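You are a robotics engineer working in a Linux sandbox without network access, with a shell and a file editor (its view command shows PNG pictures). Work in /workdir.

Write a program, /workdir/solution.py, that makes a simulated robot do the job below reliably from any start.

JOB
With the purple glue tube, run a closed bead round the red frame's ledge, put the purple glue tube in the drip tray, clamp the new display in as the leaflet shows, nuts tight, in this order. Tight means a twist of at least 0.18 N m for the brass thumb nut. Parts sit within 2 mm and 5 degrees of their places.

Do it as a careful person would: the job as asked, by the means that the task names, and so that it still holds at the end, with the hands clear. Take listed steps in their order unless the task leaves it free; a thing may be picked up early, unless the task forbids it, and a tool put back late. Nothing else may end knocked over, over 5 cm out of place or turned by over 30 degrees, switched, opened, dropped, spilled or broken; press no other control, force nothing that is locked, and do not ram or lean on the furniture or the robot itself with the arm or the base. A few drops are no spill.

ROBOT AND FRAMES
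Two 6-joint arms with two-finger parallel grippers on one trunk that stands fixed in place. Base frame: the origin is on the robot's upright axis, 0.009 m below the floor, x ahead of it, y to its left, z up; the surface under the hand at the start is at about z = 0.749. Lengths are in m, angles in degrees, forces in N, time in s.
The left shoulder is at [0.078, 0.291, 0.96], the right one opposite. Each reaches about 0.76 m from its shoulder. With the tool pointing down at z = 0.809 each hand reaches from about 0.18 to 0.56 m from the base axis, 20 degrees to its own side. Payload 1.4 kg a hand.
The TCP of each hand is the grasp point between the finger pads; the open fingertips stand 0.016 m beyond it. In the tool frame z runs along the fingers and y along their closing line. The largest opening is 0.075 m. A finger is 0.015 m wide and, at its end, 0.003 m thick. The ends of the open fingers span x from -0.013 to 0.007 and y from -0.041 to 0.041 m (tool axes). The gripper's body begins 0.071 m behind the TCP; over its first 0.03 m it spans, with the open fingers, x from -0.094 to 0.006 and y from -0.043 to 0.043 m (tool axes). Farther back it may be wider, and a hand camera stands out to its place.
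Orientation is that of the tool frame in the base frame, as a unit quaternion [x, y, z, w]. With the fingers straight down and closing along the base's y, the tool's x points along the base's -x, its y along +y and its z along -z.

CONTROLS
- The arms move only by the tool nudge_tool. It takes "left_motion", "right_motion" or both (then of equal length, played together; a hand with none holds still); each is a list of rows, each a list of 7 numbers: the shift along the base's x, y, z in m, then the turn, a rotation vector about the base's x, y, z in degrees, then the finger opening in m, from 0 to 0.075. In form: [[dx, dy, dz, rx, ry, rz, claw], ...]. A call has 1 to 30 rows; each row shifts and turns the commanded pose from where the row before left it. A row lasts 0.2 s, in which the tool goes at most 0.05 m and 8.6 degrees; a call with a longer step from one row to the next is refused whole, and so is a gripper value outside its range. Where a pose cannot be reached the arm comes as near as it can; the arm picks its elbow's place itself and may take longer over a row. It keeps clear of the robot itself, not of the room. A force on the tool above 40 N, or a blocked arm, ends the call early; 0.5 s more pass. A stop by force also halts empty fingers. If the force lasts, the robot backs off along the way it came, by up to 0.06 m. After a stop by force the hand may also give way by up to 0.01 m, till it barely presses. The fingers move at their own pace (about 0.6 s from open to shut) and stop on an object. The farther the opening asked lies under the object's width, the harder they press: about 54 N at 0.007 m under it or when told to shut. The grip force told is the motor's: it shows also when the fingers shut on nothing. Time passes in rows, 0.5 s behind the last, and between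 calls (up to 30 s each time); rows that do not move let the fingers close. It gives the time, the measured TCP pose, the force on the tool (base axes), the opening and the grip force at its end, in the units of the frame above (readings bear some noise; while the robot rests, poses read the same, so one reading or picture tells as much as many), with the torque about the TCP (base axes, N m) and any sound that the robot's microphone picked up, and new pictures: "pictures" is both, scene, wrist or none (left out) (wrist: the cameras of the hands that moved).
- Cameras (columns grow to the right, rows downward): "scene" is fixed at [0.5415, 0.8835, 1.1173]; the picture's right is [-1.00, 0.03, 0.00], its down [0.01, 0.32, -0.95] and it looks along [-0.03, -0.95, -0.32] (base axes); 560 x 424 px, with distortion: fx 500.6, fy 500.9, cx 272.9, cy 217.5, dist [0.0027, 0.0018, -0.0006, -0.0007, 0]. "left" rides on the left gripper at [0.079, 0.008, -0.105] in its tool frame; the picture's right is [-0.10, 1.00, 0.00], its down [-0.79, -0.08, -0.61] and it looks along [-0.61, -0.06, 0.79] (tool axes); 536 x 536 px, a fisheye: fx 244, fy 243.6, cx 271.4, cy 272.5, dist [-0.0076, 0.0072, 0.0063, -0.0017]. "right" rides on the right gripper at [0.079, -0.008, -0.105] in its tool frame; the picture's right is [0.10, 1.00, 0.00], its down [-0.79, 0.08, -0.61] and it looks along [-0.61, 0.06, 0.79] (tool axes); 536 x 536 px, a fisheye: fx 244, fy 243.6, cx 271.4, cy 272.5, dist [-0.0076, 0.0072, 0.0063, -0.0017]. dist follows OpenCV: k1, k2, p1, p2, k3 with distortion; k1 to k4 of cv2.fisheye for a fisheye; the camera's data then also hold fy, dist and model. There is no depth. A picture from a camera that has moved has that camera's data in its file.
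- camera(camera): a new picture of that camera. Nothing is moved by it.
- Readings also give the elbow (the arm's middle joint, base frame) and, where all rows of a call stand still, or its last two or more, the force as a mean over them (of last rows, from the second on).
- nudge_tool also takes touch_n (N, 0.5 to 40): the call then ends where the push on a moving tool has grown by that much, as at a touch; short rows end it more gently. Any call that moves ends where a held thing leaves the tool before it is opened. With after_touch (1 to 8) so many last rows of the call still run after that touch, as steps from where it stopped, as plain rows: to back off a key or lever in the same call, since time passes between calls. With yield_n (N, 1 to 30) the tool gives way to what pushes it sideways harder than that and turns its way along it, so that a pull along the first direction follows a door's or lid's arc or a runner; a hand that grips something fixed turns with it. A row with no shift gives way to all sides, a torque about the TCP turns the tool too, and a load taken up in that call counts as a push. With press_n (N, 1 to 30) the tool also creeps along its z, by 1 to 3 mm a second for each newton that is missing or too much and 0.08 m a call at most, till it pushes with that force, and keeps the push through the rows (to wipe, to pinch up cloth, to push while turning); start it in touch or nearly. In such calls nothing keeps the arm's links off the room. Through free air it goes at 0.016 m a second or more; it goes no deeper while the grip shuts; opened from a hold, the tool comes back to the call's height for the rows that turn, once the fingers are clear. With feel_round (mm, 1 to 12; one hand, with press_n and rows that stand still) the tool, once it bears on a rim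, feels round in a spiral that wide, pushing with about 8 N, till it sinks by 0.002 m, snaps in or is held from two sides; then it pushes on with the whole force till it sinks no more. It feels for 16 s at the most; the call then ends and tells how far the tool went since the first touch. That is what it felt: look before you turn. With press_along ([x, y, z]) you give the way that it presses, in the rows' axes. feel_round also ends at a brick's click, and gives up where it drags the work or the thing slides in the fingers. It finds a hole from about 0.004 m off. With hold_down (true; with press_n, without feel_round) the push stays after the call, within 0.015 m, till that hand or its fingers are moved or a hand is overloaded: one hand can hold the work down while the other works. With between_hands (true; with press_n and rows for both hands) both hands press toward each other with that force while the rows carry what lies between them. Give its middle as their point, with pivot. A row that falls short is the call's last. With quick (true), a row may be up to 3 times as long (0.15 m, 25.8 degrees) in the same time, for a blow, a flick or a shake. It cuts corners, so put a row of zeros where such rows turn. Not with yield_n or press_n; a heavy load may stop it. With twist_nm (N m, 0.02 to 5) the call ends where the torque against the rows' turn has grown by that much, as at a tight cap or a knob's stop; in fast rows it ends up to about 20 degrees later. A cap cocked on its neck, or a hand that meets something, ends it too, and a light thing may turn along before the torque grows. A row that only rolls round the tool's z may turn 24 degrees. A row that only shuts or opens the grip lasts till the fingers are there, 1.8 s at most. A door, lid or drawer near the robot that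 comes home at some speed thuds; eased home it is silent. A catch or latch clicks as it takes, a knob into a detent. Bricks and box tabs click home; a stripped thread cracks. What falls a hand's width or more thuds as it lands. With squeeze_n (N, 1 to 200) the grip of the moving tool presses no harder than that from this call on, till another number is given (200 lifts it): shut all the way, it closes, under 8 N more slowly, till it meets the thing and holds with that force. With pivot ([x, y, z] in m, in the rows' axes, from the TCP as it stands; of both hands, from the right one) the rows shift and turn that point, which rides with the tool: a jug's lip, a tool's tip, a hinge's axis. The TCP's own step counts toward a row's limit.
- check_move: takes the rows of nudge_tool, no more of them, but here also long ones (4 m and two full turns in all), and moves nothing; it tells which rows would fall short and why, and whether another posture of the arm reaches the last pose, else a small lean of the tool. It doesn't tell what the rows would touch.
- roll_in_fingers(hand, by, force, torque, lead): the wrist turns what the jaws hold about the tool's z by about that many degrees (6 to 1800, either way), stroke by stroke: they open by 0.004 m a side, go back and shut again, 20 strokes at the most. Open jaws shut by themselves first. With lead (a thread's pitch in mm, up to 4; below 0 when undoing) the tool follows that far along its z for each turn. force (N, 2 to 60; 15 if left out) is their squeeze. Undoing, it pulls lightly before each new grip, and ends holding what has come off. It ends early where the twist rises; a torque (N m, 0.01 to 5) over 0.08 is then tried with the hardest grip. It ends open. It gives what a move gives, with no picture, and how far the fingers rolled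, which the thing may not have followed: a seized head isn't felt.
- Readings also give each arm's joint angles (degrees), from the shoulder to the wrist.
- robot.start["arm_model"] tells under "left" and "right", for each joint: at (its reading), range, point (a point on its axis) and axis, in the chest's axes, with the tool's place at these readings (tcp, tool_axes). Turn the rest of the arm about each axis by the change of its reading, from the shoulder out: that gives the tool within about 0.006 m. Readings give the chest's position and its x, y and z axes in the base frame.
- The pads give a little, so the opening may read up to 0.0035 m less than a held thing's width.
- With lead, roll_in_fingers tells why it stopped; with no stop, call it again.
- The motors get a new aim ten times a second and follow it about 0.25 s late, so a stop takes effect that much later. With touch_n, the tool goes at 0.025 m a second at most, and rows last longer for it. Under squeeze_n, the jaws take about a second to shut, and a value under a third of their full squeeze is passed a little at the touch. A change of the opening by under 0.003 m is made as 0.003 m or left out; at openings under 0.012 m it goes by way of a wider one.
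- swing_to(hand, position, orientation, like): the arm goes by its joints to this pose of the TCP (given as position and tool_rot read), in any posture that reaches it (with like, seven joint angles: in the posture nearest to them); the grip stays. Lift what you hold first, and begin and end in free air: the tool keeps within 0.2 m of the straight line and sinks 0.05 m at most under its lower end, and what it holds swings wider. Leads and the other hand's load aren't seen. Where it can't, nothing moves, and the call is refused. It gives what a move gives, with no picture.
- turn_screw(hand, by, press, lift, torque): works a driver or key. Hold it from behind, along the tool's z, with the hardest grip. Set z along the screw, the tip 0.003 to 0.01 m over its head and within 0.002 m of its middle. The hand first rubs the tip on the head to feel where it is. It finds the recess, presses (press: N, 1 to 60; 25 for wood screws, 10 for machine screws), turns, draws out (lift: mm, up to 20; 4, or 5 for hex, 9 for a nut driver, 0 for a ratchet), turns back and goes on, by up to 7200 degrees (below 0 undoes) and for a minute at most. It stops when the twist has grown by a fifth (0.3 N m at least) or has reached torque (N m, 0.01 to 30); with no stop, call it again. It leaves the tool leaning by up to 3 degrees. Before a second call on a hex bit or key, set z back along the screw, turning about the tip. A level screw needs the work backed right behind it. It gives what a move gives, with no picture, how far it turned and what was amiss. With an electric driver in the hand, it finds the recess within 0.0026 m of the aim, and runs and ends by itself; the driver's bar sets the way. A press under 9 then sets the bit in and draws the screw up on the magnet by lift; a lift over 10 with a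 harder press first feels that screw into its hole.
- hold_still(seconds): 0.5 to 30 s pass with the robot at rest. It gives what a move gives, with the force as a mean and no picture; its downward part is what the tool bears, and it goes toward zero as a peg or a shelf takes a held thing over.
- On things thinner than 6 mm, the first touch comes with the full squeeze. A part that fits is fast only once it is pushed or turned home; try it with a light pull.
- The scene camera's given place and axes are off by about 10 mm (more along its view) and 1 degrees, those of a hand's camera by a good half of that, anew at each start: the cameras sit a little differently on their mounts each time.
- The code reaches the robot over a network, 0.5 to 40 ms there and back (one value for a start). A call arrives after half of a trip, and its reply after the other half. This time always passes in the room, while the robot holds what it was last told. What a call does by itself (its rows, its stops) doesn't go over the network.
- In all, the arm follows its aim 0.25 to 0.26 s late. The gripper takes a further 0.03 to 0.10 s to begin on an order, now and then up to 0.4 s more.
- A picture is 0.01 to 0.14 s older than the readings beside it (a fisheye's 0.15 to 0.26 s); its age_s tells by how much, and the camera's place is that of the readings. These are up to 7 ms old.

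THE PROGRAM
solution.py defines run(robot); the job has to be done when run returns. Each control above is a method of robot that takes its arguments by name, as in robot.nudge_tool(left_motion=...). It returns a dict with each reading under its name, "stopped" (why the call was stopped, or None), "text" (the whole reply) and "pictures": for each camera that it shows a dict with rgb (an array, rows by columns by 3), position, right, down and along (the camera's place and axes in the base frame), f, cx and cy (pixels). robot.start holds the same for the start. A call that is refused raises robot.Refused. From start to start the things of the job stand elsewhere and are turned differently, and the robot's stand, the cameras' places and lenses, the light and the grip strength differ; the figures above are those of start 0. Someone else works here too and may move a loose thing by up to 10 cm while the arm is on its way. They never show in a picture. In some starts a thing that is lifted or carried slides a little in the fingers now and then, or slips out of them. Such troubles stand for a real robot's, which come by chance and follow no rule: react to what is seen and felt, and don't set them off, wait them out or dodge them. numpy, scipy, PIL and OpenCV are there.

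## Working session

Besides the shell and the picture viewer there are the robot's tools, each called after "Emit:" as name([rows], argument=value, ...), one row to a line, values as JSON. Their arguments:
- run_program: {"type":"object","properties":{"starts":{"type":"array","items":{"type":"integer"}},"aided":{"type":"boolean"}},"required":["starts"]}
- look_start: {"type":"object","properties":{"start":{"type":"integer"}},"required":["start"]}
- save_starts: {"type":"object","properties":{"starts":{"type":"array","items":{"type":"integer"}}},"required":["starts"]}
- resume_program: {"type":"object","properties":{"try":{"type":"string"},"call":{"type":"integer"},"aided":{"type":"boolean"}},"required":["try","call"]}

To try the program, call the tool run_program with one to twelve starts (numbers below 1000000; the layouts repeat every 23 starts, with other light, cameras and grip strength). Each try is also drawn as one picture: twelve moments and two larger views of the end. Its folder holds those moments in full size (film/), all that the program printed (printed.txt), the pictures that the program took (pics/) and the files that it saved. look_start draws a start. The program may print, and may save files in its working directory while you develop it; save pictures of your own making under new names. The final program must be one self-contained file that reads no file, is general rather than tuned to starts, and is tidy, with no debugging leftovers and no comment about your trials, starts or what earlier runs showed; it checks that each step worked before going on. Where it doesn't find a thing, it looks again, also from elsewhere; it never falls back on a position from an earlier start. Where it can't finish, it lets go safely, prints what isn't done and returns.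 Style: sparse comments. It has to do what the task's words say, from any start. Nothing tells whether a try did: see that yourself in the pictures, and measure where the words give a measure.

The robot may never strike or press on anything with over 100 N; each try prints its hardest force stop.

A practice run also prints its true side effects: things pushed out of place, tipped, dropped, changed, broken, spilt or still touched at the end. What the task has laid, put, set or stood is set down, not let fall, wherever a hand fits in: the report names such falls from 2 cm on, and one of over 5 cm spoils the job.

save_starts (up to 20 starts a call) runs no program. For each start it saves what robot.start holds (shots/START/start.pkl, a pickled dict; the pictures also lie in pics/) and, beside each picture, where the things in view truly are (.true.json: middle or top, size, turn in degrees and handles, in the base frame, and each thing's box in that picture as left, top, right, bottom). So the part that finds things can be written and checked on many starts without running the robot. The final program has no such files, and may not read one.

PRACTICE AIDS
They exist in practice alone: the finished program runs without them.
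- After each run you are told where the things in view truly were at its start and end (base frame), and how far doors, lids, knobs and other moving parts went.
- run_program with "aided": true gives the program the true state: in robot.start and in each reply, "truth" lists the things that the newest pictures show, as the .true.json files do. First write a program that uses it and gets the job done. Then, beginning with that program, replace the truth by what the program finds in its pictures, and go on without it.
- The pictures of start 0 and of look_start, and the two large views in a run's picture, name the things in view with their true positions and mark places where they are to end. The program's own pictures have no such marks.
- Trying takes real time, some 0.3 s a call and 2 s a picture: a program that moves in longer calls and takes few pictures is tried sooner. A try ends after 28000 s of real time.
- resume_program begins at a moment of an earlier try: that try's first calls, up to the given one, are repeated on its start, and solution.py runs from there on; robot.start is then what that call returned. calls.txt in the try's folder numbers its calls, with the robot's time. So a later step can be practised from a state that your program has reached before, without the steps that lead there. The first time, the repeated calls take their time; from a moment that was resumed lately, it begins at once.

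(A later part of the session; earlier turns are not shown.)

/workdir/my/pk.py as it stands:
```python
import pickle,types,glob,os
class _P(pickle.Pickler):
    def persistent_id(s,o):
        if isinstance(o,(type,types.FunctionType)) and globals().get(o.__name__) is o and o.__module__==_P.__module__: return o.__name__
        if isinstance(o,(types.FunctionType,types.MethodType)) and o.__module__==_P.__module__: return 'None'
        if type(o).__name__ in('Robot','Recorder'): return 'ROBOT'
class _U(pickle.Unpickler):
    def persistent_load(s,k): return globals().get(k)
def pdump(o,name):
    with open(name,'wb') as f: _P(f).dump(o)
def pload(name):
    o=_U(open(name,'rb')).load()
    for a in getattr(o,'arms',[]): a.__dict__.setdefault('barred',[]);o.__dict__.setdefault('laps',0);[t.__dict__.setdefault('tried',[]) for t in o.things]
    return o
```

```bash
cd /workdir && wc -l src/*.py my/dev.py my/pk.py && cat my/mk.sh && cat src/job.py
```

```text
   351 src/arm.py
    74 src/cam.py
   147 src/fit.py
    48 src/grip.py
   198 src/hands.py
   418 src/job.py
   113 src/kin.py
   182 src/look.py
    55 src/parts.py
   200 src/plan.py
    29 src/press.py
   125 src/scan.py
   299 src/things.py
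    32 src/tube.py
    68 my/dev.py
    14 my/pk.py
  2353 total
#!/bin/bash
# usage: mk.sh "FROM='031_start21/s0';SKIP=();LAST=99;VERBOSE=1"
cd /workdir; (cat src/{kin,cam,fit,grip,arm,press,tube,parts,scan,things,plan,look,hands,job}.py my/pk.py my/dev.py; echo "FROM=None;SKIP=();LAST=99;VERBOSE=0"; echo "$1") > solution.py


# ------------------------------------------------------------------ the job

BEAD, LEDGE = (loop(rounded(0.03205, 0.0744, LEDGE_Z, 0.0055), LIGHT, spacing=spacing) for spacing in (0.0049, 0.001))


class Job(Handler):
    TRIES = 8
    NOZZLE_GAP = 0.0019
    STRIDE = 7.5
    PITCH = 0.001
    # The twist beyond the wrist's own drag, for a weak and for a strong grip.
    TIGHT = 0.24, 0.28

    def __init__(self, robot):
        super().__init__(robot)
        self.pressure, self.laps = 25, 0
        self.dry = list(range(len(BEAD)))

    def over_ledge(self, station, yaw, height):
        """The tube's pose at a station of the bead, leaning away from the studs."""
        at = BEAD["at"][station]
        return self.press.pose @ self.frame @ pose(at + Z * height, rot(-Y * at[0] * 3.2) @ rot(Z * yaw))

    def gluing_yaw(self, arm, grasp):
        return min(((max(self.cost(arm, self.over_ledge(k, yaw, 0) @ grasp, 0.02, self.tube) for k in range(0, len(BEAD), 11)), yaw)
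                    for yaw in rad(np.arange(0, 360, 20))), key=first)

    def take_tube(self):
        arm = self.pick(self.tube, lambda arm, grasp: self.gluing_yaw(arm, grasp)[0] + 40 * norm(self.tray.centre - arm.chain.foot))
        if Tube.standing(self.tube.home):
            self.stand.pose, self.stand.lost = pose([*apply(self.tube.home, Z * 0.04)[:2], self.table]), False
        return arm

    def run_bead(self):
        arm = self.take_tube()
        if self.dry:
            self.glue(arm)
        self.stand_aside(arm)
        self.dry = self.gaps(self.overview(self.other(arm)), min(0.58 + 0.08 * self.laps, 0.85))
        if len(self.dry) > len(BEAD) / 3:
            self.pressure = min(self.pressure + 4, 33)
        if self.dry:
            raise Setback("the bead of glue is not closed")

    def glue(self, arm):
        tube = self.tube
        yaw = self.gluing_yaw(arm, inv(tube.hold))[1]

        def tool(station, height=0.0):
            return self.over_ledge(station, yaw, height) @ inv(tube.hold)

        self.travel(arm, tool(self.dry[0], 0.055))
        descent = [0.04, 0.008]
        while self.dry:
            stretch = [station for station in self.dry if station < self.dry[0] + 15]
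            self.watch(arm, apply(self.in_frame(0.014), BEAD["at"][stretch].mean(0)), 0.2, 35, [arm.reach(tool(k)) for k in stretch])
            self.measure(arm)
            while descent:
                arm.glide(tool(self.dry[0], descent.pop(0)))
            for station in stretch:
                self.dose(arm, station, yaw)
                self.dry.pop(0)
            if self.dry and self.dry[0] > stretch[-1] + 3:
                self.rise(arm, 0.04)
                return self.glue(arm)
        self.laps += 1
        self.rise(arm, 0.05)

    def stand_aside(self, arm):
        """Swing the tube away from the press, so that the other hand can look at the bead."""
        foot, above = arm.chain.foot, apply(self.press.pose, Z * 0.13)
        start = moved(arm.tool, Z * (above[2] - 0.05 - self.tube.pose[2, 3]))
        inward = unit((foot - start[:3, 3]) * [1, 1, 0])

        def dislike(T):
            cost = self.cost(arm, T, 0.02, self.tube)
            return cost if cost == np.inf else cost + 200 * abs(norm(balls(arm, arm.solve(T))[4:, :3] - above, axis=1).min() - 0.19)

        self.travel(arm, min((pose(foot, rot(Z * rad(swing) * np.sign(foot[1]))) @ pose(-foot) @ moved(start, pull * inward)
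                              for swing in range(0, 41, 8) for pull in (0, 0.05, 0.1, 0.15)), key=dislike))

    def skim(self, arm, station, yaw):
        """Carry the nozzle along above the ledge."""
        here = norm(apply(self.press.pose @ self.frame, BEAD["at"]) - self.tube.pose[:3, 3], axis=1).argmin()
        self.close_in(arm, self.over_ledge(here, yaw, 0), 0.014)
        way = np.linspace(here, here + wrap(station - here, len(BEAD)), 12).round().astype(int) % len(BEAD)
        for stations in (way[:1], dict.fromkeys(way)):
            arm.trace([arm.reach(self.over_ledge(k, yaw, 0.01) @ inv(self.tube.hold)) for k in stations], speed=0.3)

    def dose(self, arm, station, yaw):
        goal = functools.partial(self.over_ledge, station, yaw, self.NOZZLE_GAP)
        if norm(gap(self.tube.pose, goal())[:3] * [1, 1, 3]) > 0.009:
            self.skim(arm, station, yaw)
            self.measure(arm)
        self.align(arm, goal, (*(1.8 - 0.9 * abs(self.press.pose[:2, :3] @ BEAD["out"][station])), 0.8, 2, 2, 4))
        arm.grip(0, 2, squeeze_n=self.pressure)
        DEV.say("dose", station, arm.reply[arm.side + "_finger_force"], arm.opening)  #DEV
        arm.grip(0, 1, squeeze_n=self.tube.squeeze)

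    def overview(self, arm):
        """Two close pictures of the whole frame, from either side."""
        views, shown = [], apply(self.press.pose, rounded(0.045, 0.09, 0.007))
        for side in unit(np.array([[0.42, 0.15, 1], [-0.48, 0.05, 1]])) @ self.press.pose[:3, :3].T:
            self.vantage(arm, apply(self.press.pose, Z * 0.013), shown, 0.14, lambda back: 20 * norm(back - side) ** 2)
            views.append(self.unloaded(self.anchor(arm)).without(self.press.pose, STUDS[:, None] + PIN))
        if not all(view.anchored for view in views):
            raise Setback("the press cannot be made out")
        self.follow_frame(views)
        return views

    def gaps(self, views, palest):
        """The stations near which the pale ledge still shows instead of black glue."""
        nearness, paleness = np.zeros(len(LEDGE)), np.ones(len(LEDGE))
        inward = LEDGE["at"] - np.multiply.outer([-0.1, 0.3, 0.7, 2.5, 3.1, 3.7], LEDGE["out"]) * MM
        for view in views:
            view = view.within(self.in_frame(0))
            uv, sight = view.pixel(inward), view.pose[:3, 3] - LEDGE["at"]
            light = ndimage.uniform_filter1d(view.sample(view.rgb, uv) @ LIGHT, 3, mode="wrap")
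            floor = ndimage.median_filter(light[3:].max(0), 31, mode="wrap")
            near = ndimage.minimum_filter(view.sees(uv).all(0), 7, mode="wrap") * sharpness(view, inward[0])
            near[(sight * LEDGE["out"]).sum(1) > 0.7 * sight[:, 2]] /= 4
            paleness = np.where(near > nearness, light[:3].min(0) / (floor + 1), paleness)
            nearness = np.maximum(near, nearness)
        print("paleness", np.percentile(paleness, [10, 50, 90, 99, 100]) * 100, paleness.argmax(), "near", np.percentile(nearness, [0, 10, 50])); np.save("pale", [paleness, nearness])  #DEV
        return np.flatnonzero((cdist(BEAD["at"], LEDGE["at"][paleness > palest]) < 0.003).any(1)).tolist()

    def lying_in_tray(self, arm):
        tube, options = self.tube, []
        body = np.concatenate(TUBE_SOLIDS)
        for heading, pitch, roll in itertools.product((-98, -90, -82, 82, 90, 98), (6, 14, 22), range(0, 360, 15)):
            axes = rot(Z * rad(heading)) @ rot(X * rad(90 - pitch)) @ rot(Z * rad(roll))
            points = body @ axes.T
            lying = pose(-(points.min(0) + points.max(0)) / 2 * [1, 1, 0] + Z * (0.006 - points[:, 2].min()), axes)
            fall = apply(lying, Z * 0.076)[2] - 0.015
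            edgewise = math.asin(axes[2, 0])
            for x in (-0.012, 0, 0.012):
                T = moved(lying, (x, -0.011 * edgewise * np.sign(axes[1, 0]), 0))
                tool = self.tray.pose @ T @ inv(tube.hold)
                if tool[2, 2] < 0 and arm.solve(moved(tool, Z * 0.04)) is not None:
                    cost = self.cost(arm, tool, 0.035, tube) + (fall / 0.012) ** 4 + 60 * abs(x) + (edgewise / 1.1) ** 6 + abs(abs(heading) - 90) / 10
                    options.append((cost, T))
        cost, T = min(options, key=first, default=(np.inf, None))
        if cost == np.inf:
            raise Setback("the drip tray is out of reach")
        print(f"tray cost {cost:.1f}", T[:3, 3] / MM, deg(arm.solve(self.tray.pose @ T @ inv(tube.hold))).round())  #DEV
        return T

    def tube_in_tray(self):
        tube, tray = self.tube, self.tray
        views = self.glances(tube.hand, tray.centre, 0.08, 2)
        for some in (views, views[:1], views[1:]):
            for T in purple_patches(some, around(tray.centre, 0.13) + Z * (tray.pose[2, 3] + 0.027)):
                DEV.say("patch", (inv(tray.pose) @ T)[[0, 1, 1], [3, 3, 1]] * [1000, 1000, 57])  #DEV
                if (abs((inv(tray.pose) @ T)[[0, 1, 1], [3, 3, 1]]) < [0.045, 0.028, 0.52]).all():
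                    tube.pose = T @ pose((0, 0.076, -0.012), rot(X * np.pi / 2))
                    return True
        tube.lost = True
        return False

    def lay_tube(self):
        tube, tray = self.tube, self.tray
        if tray.lost:
            self.search(tray)
        if not tube.in_hand and self.tube_in_tray():
            return
        arm = self.pick(tube, lambda arm, grasp: 40 * norm(tray.centre - arm.chain.foot))
        self.park(self.other(arm))
        lying = self.lying_in_tray(arm)
        self.travel(arm, moved(tray.pose @ lying, Z * 0.04) @ inv(tube.hold))
        self.refit(tray, [self.unloaded(self.look(arm))], (5, 5, 1.5, 0.3, 0.3, 3))
        arm.glide(moved(tray.pose @ lying, Z * 0.005) @ inv(tube.hold), 0.03)
        arm.settle(tray.pose @ lying @ inv(tube.hold), within=(3, 3, 1.5, 2, 2, 2), tries=5)
        self.release(arm, 0.04, 0.045)
        if not self.tube_in_tray():
            raise Setback("the glue tube is not lying in the drip tray")

    def in_frame(self, height):
        return self.press.pose @ self.frame @ pose(Z * height)

    def seat_display(self):
        display = self.display
        if display.lost:
            self.search(display)
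        if any(arm.load for arm in self.arms) or not display.near(self.in_frame(0.005), (5, 5, 4, 4, 6, 3)):
            self.fitted = []
            arm, _ = self.bring(display, self.in_frame(0.01))
            tips = apply(inv(display.hold), hand_points(0.07))[:, 2].min()
            self.align(arm, lambda: self.in_frame(0.009 - min(tips, 0)), (0.45, 0.5, 0.8, 0.6, 1, 0.3))
            self.release(arm)
        self.fitted, arm = [display], display.hand
        self.park(self.other(arm))
        for _ in range(4):
            hidden = self.hidden_rim(arm)
            if not len(hidden):
                return
            self.rub(arm, -self.press.pose[:3, :3] @ unit(hidden["out"].mean(0)))
        raise Setback("the display does not lie flush in the frame")

    def hidden_rim(self, arm):
        """Where the display rides up on the frame, it hides a stretch of the red rim from a camera across from it."""
        views, amounts, across = self.overview(arm), [], []
        self.display.pose = self.in_frame(0.005)
        self.refit(self.display, views, (4, 4, 1, 0.3, 0.3, 2))
        points = apply(self.in_frame(0), RIM["at"] + np.multiply.outer(np.arange(-3.5, 3.6, 0.25), RIM["out"]) * MM)
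        grey = apply(self.in_frame(0), RIM["at"] + 0.012 * RIM["out"])
        for view in views:
            colour = view.sample(view.rgb, view.pixel(points))
            colour /= np.median(view.sample(view.rgb, view.pixel(grey)), 0) + 1
            amounts.append(np.maximum(colour[..., 0] - 1.15 * colour[..., 1:].mean(2), 0).sum(0))
            sight = RIM["at"] - apply(inv(self.press.pose), view.pose[:3, 3])
            slope = (sight * RIM["out"]).sum(1) / -sight[:, 2]
            across.append(view.sees(view.pixel(points)).all(0) & (slope > 0.2) & (slope < 0.9))
        amounts, across = np.array(amounts), np.array(across)
        if not across.any():
            raise Setback("the frame's rim cannot be made out")
        hidden = (across & (amounts < 0.16 * np.percentile(amounts[across], 80))).any(0)
        print("rim", across.any(0).sum(), np.percentile(amounts[across], [0, 3, 10, 50, 80]), np.flatnonzero(hidden), apply(inv(self.press.pose), [v.pose[:3, 3] for v in views]).ravel() / MM)  #DEV
        return RIM[ndimage.uniform_filter(hidden * 1.0, 21, mode="wrap") > 0.6]

    def rub(self, arm, way):
        """Slide the display a little with the fingertips."""
        touch = self.in_frame(0.01) @ inv(self.display.hold)
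        arm.claw = 0
        self.travel(arm, moved(touch, Z * 0.012))
        self.anchor(arm)
        arm.glide(moved(touch, -Z * 0.006), 0.02, free=False)
        arm.trace([arm.reach(moved(touch, 0.005 * way - Z * 0.006))], free=False, rest=3)
        self.rise(arm, 0.03)
        arm.claw = OPEN

    def lay_pad(self):
        place = between(self.press.pose, self.press.pose @ self.frame, 0.5)
        arm, goal = self.bring(self.pad, moved(place, Z * 0.0095))
        self.align(arm, lambda: goal, (0.5, 0.5, 0.8, 0.8, 1.2, 0.7))
        self.release(arm)
        self.check(self.pad, moved(goal, -Z * 0.002), (1.1, 1.1, 2, 3, 4, 2))
        self.fitted.append(self.pad)

    def thread(self, arm, over, stride, within):
        """Lower a held thing past where it can catch on the studs, trying a little aside where it does."""
        thing = arm.load
        near = unit((apply(arm.tool, arm.mount[:3, 3]) - over[:3, 3]) * [1, 1, 0])
        side = np.cross(Z, near)
        for offset in (0, near, 0, 2 * near, side, -side, -near):
            goal = moved(over, stride * offset)
            self.align(arm, lambda: goal, within)
            arm.ease(moved(goal, -Z * 0.0075) @ inv(thing.hold), thing.hold[:3, 3], within, 0.0026, False)
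            self.measure(arm)
            print("thread", gap(over, thing.pose)[:3] / MM)  #DEV
            if apply(inv(over) @ thing.pose, thing.holes)[:, 2].max() < -0.0045 and norm(gap(over, thing.pose)[:2]) < 0.005:
                return
            arm.settle(moved(arm.tool, Z * gap(thing.pose, over)[2]), tries=3, free=False)
        raise Setback(f"the {thing.name} catches on a stud")

    def fit_plate(self):
        arm, over = self.bring(self.plate, moved(self.press.pose, Z * 0.038))
        for depth in (0, 0.016):
            self.thread(arm, moved(over, -Z * depth), 0.0005, (0.45, 0.45, 1, 0.7, 0.7, 0.3))
        self.release(arm)
        self.check(self.plate, moved(over, -Z * 0.0225), (2.2, 2.2, 1.6, 1.2, 1.5, 2))
        self.fitted.append(self.plate)

    def start_nut(self, k):
        top = self.press.pose @ pose(STUDS[k])
        nut = min((nut for nut in self.nuts if nut.stud is None),
                  key=lambda nut: (nut.home is None, nut.lost or norm(nut.centre - top[:3, 3])))
        arm, over = self.bring(nut, moved(top, Z * 0.0025))
        self.thread(arm, over, 0.0013, (0.5, 0.5, 0.8, 1.5, 1.5, 5))
        self.release(arm, 0.025)
        self.check(nut, moved(over, -Z * 0.0085), (3, 3, 4, 15, 15, 360))
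        nut.stud = k

    def stroke_poses(self, nut):
        """The arm and the longest clockwise sweep of tool poses round a nut."""
        options = []
        for arm, tilt in itertools.product(self.arms, (0, 10, 20, 30, 40)):
            sweep = [pinch(arm.bearing(nut.centre) + turn, rad(tilt), 0.005) for turn in rad(np.arange(112, -113, -self.STRIDE))]
            costs = np.array([self.cost(arm, moved(T, nut.pose[:3, 3]), nut.gape, nut) for T in sweep])
            costs[[arm.solve(moved(T, nut.pose[:3, 3] + Z * 0.02)) is None for T in sweep]] = np.inf
            options += [(run.start - run.stop + tilt / 5 + 5 * costs[run].max(), arm, sweep[run]) for limit in (1.2, 4)
                        for run, in ndimage.find_objects(ndimage.label(costs < limit)[0]) if run.stop - run.start > 6]
        if not options:
            raise Setback("no hand can turn the thumb nut")
        _, arm, sweep = min(options, key=first)
        hasattr(nut, "said") or print("strokes", arm.side, len(sweep), deg(math.acos(-sweep[0][2, 2])).round()); nut.said = 1  #DEV
        return arm, sweep

    def gauge(self, arm, nut):
        """How far a nut has gone down its stud."""
        view, stud = self.anchor(arm), apply(self.press.pose, STUDS[nut.stud])
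        fit = max((nut.match([view], pose(stud - Z * depth), (0.4, 0.4, 3, 0.1, 0.1, 0.01)) for depth in (0.006, 0.009, 0.012)),
                  key=counted)
        DEV.tell(self, "gauge", nut, fit)  #DEV
        if not fit.good:
            raise Setback("the thumb nut does not show on its stud")
        nut.pose = pose([*stud[:2], fit.pose[2, 3]])
        return stud[2] - nut.pose[2, 3]

    def straddle(self, nut):
        arm, sweep = self.stroke_poses(nut)
        self.park(self.other(arm))
        arm.claw = nut.gape
        self.travel(arm, moved(sweep[0], nut.pose[:3, 3] + Z * 0.02))
        self.gauge(arm, nut)
        arm.glide(moved(sweep[0], nut.pose[:3, 3]), 0.03)
        return arm, sweep

    def seize(self, arm, nut, sweep, squeeze):
        """Grip a nut at the start of a sweep; gives the postures that turn it."""
        path = [arm.reach(moved(T, nut.pose[:3, 3])) for T in sweep]
        arm.settle(arm.place(path[0]), within=(2, 2, 1.5, 3, 3, 5), tries=4)
        arm.clasp(squeeze, nut.width + 0.001)
        if not nut.fills(arm.opening):
            raise Setback("the fingers missed the thumb nut")
        return path[1:]

    def run_down(self, k):
        """Turn a nut down till it is just clear of the plate, which one nut alone would lever up."""
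        nut = next(nut for nut in self.nuts if nut.stud == k)
        arm, sweep = self.straddle(nut)
        lead = (len(sweep) - 1) * self.STRIDE / 360 * self.PITCH
        least = min(self.gauge(arm, nut) + nut.thread / 2, 0.008)
        while nut.thread > lead / 2:
            path = self.seize(arm, nut, sweep, 15)
            arm.trace(path[:3], free=False, rest=2)
            nut.drags += (arm.twist(nut.centre),)
            arm.trace(path[3:], free=False, rest=2)
            print(f"  stroke {nut.stud} {nut.drags[-1] * 100:.0f} {arm.twist(nut.centre) * 100:.0f}")  #DEV
            arm.grip(nut.gape, 2)
            nut.pose, nut.thread = moved(nut.pose, -Z * lead), nut.thread - lead
            arch = np.interp(range(len(sweep)), [0, 1, len(sweep) - 3, len(sweep) - 1], [0.006, 0.012, 0.012, 0.002])
            arm.trace([arm.reach(moved(T, nut.pose[:3, 3] + Z * lift)) for T, lift in zip(sweep[::-1], arch)], rest=1)
        if self.gauge(arm, nut) < least:
            nut.thread = 2 * self.PITCH
            raise Setback("the thumb nut does not run down its stud")
        self.rise(arm, 0.03)
        self.fitted.append(nut)

    def wrench(self, nut):
        """Turn a nut till it is tight, for one sweep at most; tells whether it hardly gave."""
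        arm, sweep = self.straddle(nut)
        twists = [0]
        for q in self.seize(arm, nut, sweep, 50):
            arm.trace([q], free=False, rest=2)
            twists.append(arm.twist(nut.centre) - np.clip(np.median(nut.drags), 0.04, 0.15))
            if twists[-1] > np.clip(0.006 * arm.reply[arm.side + "_finger_force"], *self.TIGHT):
                break
        print(f"  stroke {nut.stud}", " ".join(f"{t * 100:.0f}" for t in twists[1:]), "F%.0f" % arm.reply[arm.side + "_finger_force"])  #DEV
        arm.grip(nut.gape, 2)
        self.rise(arm, 0.03)
        return len(twists) <= min(5, len(sweep) - 1)

    def tighten(self):
        """Go round the nuts crosswise till none of them gives any more."""
        firm = 0
        for nut in sorted(self.nuts, key=lambda nut: nut.stud) * 12:
            try:
                firm = firm + 1 if self.wrench(nut) else 0
            except Setback as why:
                self.recover(why)
                firm = min(firm, 1)
            if firm > len(self.nuts):
                return
        raise Setback("the thumb nuts do not come tight")

    def steps(self):
        yield "finding the things", self.take_stock
        yield "the bead of glue", self.run_bead
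        yield "the glue tube into the drip tray", self.lay_tube
        yield "the display into the frame", self.seat_display
        yield "the rubber pad onto the display", self.lay_pad
        yield "the press plate over the studs", self.fit_plate
        for k in range(len(STUDS)):
            yield f"thumb nut {k + 1} onto its stud", functools.partial(self.start_nut, k)
            yield f"thumb nut {k + 1} down to the plate", functools.partial(self.run_down, k)
        yield "the thumb nuts tight", self.tighten

    def recover(self, why):
        print(f"Setback: {why}.")
        for arm in self.arms:
            with contextlib.suppress(Setback):
                if not arm.load and arm.tool[2, 3] < self.table + 0.12:
                    self.release(arm, 0.04)

    def attempt(self, step):
        for _ in range(self.TRIES):
            try:
                step()
                return True
            except (Setback, ValueError, TypeError, IndexError, cv2.error) as why:
                isinstance(why, Setback) or DEV.say(__import__("traceback").format_exc())  #DEV
                self.recover(why)
        return False

    def put_back(self, arm):
        thing = arm.load
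        if thing:
            home = [] if thing is self.tube else [thing.home]
            for place in itertools.chain(home, self.resting_places(thing)):
                if self.cost(arm, place @ inv(thing.hold), thing.gape, thing) < np.inf:
                    return self.set_down(arm, place)

    def withdraw(self):
        """Set down what a hand still holds and take both hands clear."""
        if self.tube.in_hand:
            self.attempt(self.lay_tube)
        for action in (self.put_back, self.park):
            for arm in self.arms:
                self.attempt(functools.partial(action, arm))


def run(robot):
    job = Job(robot)
    undone = [name for name, _ in itertools.dropwhile(lambda step: job.attempt(step[1]), job.steps())]
    job.withdraw()
    print("Not done: " + "; ".join(undone) + "." if undone else "The job is done.")
```

```bash
cd /workdir && cat src/hands.py
```

```text
# ------------------------------------------------------- picking and placing

class Handler(Lookout):
    """Takes things up and sets them down."""

    AWKWARD = 15

    def holds(self, thing, now=True):
        """The ways in which a thing is or can be held, cheapest first."""
        def drawback(grasp):
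            likeness = [norm(gap(T, thing.pose @ grasp) / metric([30] * 6)) for T in thing.tried]
            return 5 * self.screened(thing, thing.approach(grasp, 0.012) @ arm.mount) + 5 * np.exp(np.negative(likeness)).sum()

        if now and thing.in_hand:
            return [(0, thing.hand, inv(thing.hold))]
        options = []
        for arm, (effort, grasp) in itertools.product(self.arms, thing.grasps()):
            cost = self.cost(arm, thing.pose @ grasp, thing.gape)
            if cost < np.inf and arm.solve(thing.approach(grasp, 0.035)) is not None:
                options.append((effort + 0.6 * cost + drawback(grasp), arm, grasp))
        return sorted(options, key=first)

    def screened(self, thing, camera):
        return thing in self.nuts and self.room(np.linspace(camera[:3, 3], thing.centre + Z * 0.007, 20), thing) < 0.007

    def sight(self, thing, arm, spread, earlier=()):
        """Find a thing from the hand that is to take it; earlier views from other sides vote on how far off it is."""
        view = self.look(arm)
        if not self.screened(thing, view.pose):
            self.refit(thing, [view], thing.nearby * np.array(spread))
            fits = [thing.refound([other, view], thing.nearby * np.array(thing.spread)) for other in earlier]
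            poses = np.array([*(fit.pose for fit in fits if fit.good), thing.pose])
            middles = poses[:, :3] @ [*thing.blocks[0, :3], 1]
            thing.pose = thing.upright(poses[cdist(middles, middles).sum(0).argmin()])
            DEV.say("votes", (middles - thing.centre).ravel() / MM, DEV.err(self, thing, thing.pose))  #DEV

    def choose(self, holds, use):
        """The best of the holds with its whole cost, given the cost of using the thing so."""
        best = np.inf, None, None
        for cost, arm, grasp in holds:
            if cost < best[0]:
                best = min(best, (cost + use(arm, grasp), arm, grasp), key=first)
        return best

    def pick(self, thing, use):
        """Get a thing in hand in a way that serves its use, setting it down in between where it takes that."""
        if thing.lost:
            self.search(thing)
        cost, arm, grasp = self.choose(self.holds(thing), use)
        if cost > self.AWKWARD and thing.rigid:
            self.shunt(thing, use, cost)
            cost, arm, grasp = self.choose(self.holds(thing), use)
        if not arm:
            raise Setback(f"no hand can get at the {thing.name}")
        print(f"choose {thing.name} {arm.side} cost {cost:.1f} q", arm.load is None and deg(arm.solve(thing.pose @ grasp)).round())  #DEV
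        self.take(thing, arm, grasp)
        return arm

    def take(self, thing, arm, grasp):
        if arm.load is thing:
            return
        arm.claw = OPEN
        self.park(self.other(arm))
        small, eye = thing.size < 0.03, apply(thing.approach(grasp, 0.035), arm.mount[:3, 3])
        views = self.glances(arm, thing.centre, max(0.04, thing.size), 1 + small, [eye])
        self.refit(thing, views[-1:], (4, 4, 1, *[1 + thing.wobble / 3] * 2, thing.spread[5]))
        thing.tried.append(thing.pose @ grasp)
        self.travel(arm, thing.approach(grasp, 0.035))
        self.sight(thing, arm, (3, 3, 1, 1, 1, 3), views if small else ())
        hand = apply(thing.pose @ grasp, hand_points(thing.gape))
        if hand[:, 2].min() < self.table - 0.008 or self.room(hand, thing) < -0.002:
            raise Setback(f"the {thing.name} leaves no room for this grip")
        arm.claw = thing.gape
        arm.glide(thing.approach(grasp, 0.014))
        arm.settle(thing.approach(grasp, 0.012), within=(1.5, 1.5, 2, 2, 2, 2))
        self.sight(thing, arm, (2, 2, 0.3, 0.5, 0.5, 1))
        arm.ease(thing.pose @ grasp, within=(1.2, 1.2, 0.8, 1.2, 1.2, 1.5))
        hold = thing.held(arm.tool)
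        arm.clasp(8)
        arm.grip(0, 2, squeeze_n=thing.squeeze)
        print(f"gripped {thing.name} {arm.opening:.4f}", arm.reply[arm.side + "_finger_force"])  #DEV
        if not thing.fills(arm.opening):
            raise Setback(f"the fingers missed the {thing.name}")
        if thing.home is None:
            thing.home = thing.pose
        thing.hold, thing.hand, arm.load = hold, arm, thing
        thing.seen, thing.tried = [], []
        arm.friction.forget(0.5)
        self.rise(arm, thing.lift, 0.025)

    def resting_places(self, thing):
        """Poses on free ground where a thing may be put for a while, the handiest first."""
        free = self.ground.free((thing.pose if thing.home is None else thing.home)[:3, 3] if thing is self.plate else None)
        spots = Ground.GRID[::4, ::4][free[::4, ::4] > 0.03] + Z * (self.table + 0.002)
        rim = studded(thing.solids, 0.012)
        for spot in sorted(spots, key=lambda spot: norm(spot - self.press.centre + X * 0.12)):
            for place in (moved(way, spot) for way in thing.stances()):
                points = apply(place, rim)
                if free[self.ground.cells(points)].min() > 0.01 and self.room(points, thing) > 0.015:
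                    yield place

    def shunt(self, thing, use, dearest):
        """Set a thing down where it can be taken up in a better way."""
        was, holds, plans, known = thing.pose, self.holds(thing)[:40], [], {}
        for place in itertools.islice(self.resting_places(thing), 60):
            cost, arm, grasp = self.choose(holds, lambda arm, grasp: self.turned(arm, thing, place, grasp, known)[0])
            if arm and len(plans) < 6:
                thing.pose = place
                cost += self.choose(self.holds(thing, False), use)[0]
                thing.pose = was
                if cost < dearest:
                    plans.append((cost, arm, grasp, place))
        if plans:
            _, arm, grasp, place = min(plans, key=first)
            print("shunt", len(plans), arm.side, place[:3, 2:].T.ravel() * 100)  #DEV
            self.take(thing, arm, grasp)
            self.set_down(arm, self.turned(arm, thing, place, inv(thing.hold), {})[1])

    def turned(self, arm, thing, goal, grasp, known):
        """The cheapest of the ways round that a thing can go into its place, with its cost."""
        options = []
        for turn in rad(thing.turns):
            T = goal @ pose(axes=rot(Z * turn))
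            key = arm, *np.round(T @ grasp, 3).ravel()
            if key not in known:
                known[key] = self.cost(arm, T @ grasp, min(thing.width + 0.012, OPEN), thing)
                if arm.solve(moved(T @ grasp, Z * 0.02)) is None:
                    known[key] = np.inf
            options.append((known[key], T))
        return min(options, key=first)

    def bring(self, thing, goal):
        """Carry a thing to just above goal, watched by the other hand."""
        def use(arm, grasp):
            edge_on = thing in self.nuts and apply(grasp, arm.mount[:3, 3])[2] < 0.06
            return self.turned(arm, thing, goal, grasp, known)[0] + self.AWKWARD * edge_on

        known = {}
        arm = self.pick(thing, use)
        cost, goal = self.turned(arm, thing, goal, inv(thing.hold), {})
        print(f"bring cost {cost:.1f}", cost < np.inf and deg(arm.solve(goal @ inv(thing.hold))).round())  #DEV
        if cost == np.inf:
            raise Setback(f"the {thing.name} cannot reach its place as it is held")
        self.travel(arm, moved(goal, Z * 0.016) @ inv(thing.hold))
        self.watch(arm, goal[:3, 3], 0.2, 35)
        self.measure(arm)
        self.close_in(arm, goal, 0.016)
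        arm.glide(moved(goal, Z * 0.005) @ inv(thing.hold), 0.02)
        self.measure(arm)
        return arm, goal

    def close_in(self, arm, goal, height):
        """Lift a held thing that has strayed back to above its goal."""
        for _ in range(3):
            if norm(gap(arm.load.pose, goal)[:2]) > 0.009:
                self.rise(arm, 0.015)
                self.travel(arm, moved(goal, Z * height) @ inv(arm.load.hold))
                self.measure(arm)

    def align(self, arm, goal, within):
        """Steer the held thing to goal(), till the cameras agree that it is there."""
        thing = arm.load
        for slack in (1.2, 1.2, 1.3, 1.5, 1.8, 2.2):
            self.close_in(arm, goal(), 0.012)
            arm.settle(goal() @ inv(thing.hold), thing.hold[:3, 3], within, 16)
            self.measure(arm)
            miss = arm.miss(goal() @ inv(thing.hold), thing.hold[:3, 3], within)
            DEV.say("align", miss)  #DEV
            if norm(miss.reshape(2, 3), axis=1).max() < slack:
                return
        raise Setback(f"the {thing.name} does not come to rest over its place")

    def release(self, arm, height=0.035, back=0.0):
        if arm.load: arm.load.seen = []  #DEV
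        arm.load = None
        arm.grip(min(OPEN, arm.opening + 0.014), 3)
        arm.friction.forget(0.5)
        if back:
            arm.glide(arm.tool @ pose(-Z * back), 0.03, free=False)
        self.rise(arm, height)

    def check(self, thing, goal, within):
        """See that a thing that was let go lies in its place."""
        thing.pose = goal
        views = [self.anchor(arm) for arm in self.arms]
        self.refit(thing, views, (3, 3, 3, 2, 2, thing.spread[5]))
        print(f"check {thing.name}", gap(np.eye(4), inv(goal) @ thing.pose) / metric(np.ones(6)))  #DEV
        if not thing.near(goal, within):
            raise Setback(f"the {thing.name} does not sit right")

    def set_down(self, arm, place):
        thing = arm.load
        self.travel(arm, moved(place, Z * 0.02) @ inv(thing.hold))
        arm.glide(moved(place, Z * 0.004) @ inv(thing.hold), 0.02)
        arm.settle(place @ inv(thing.hold), within=(3, 3, 1.2, 3, 3, 3), tries=4, free=False)
        self.release(arm)
```

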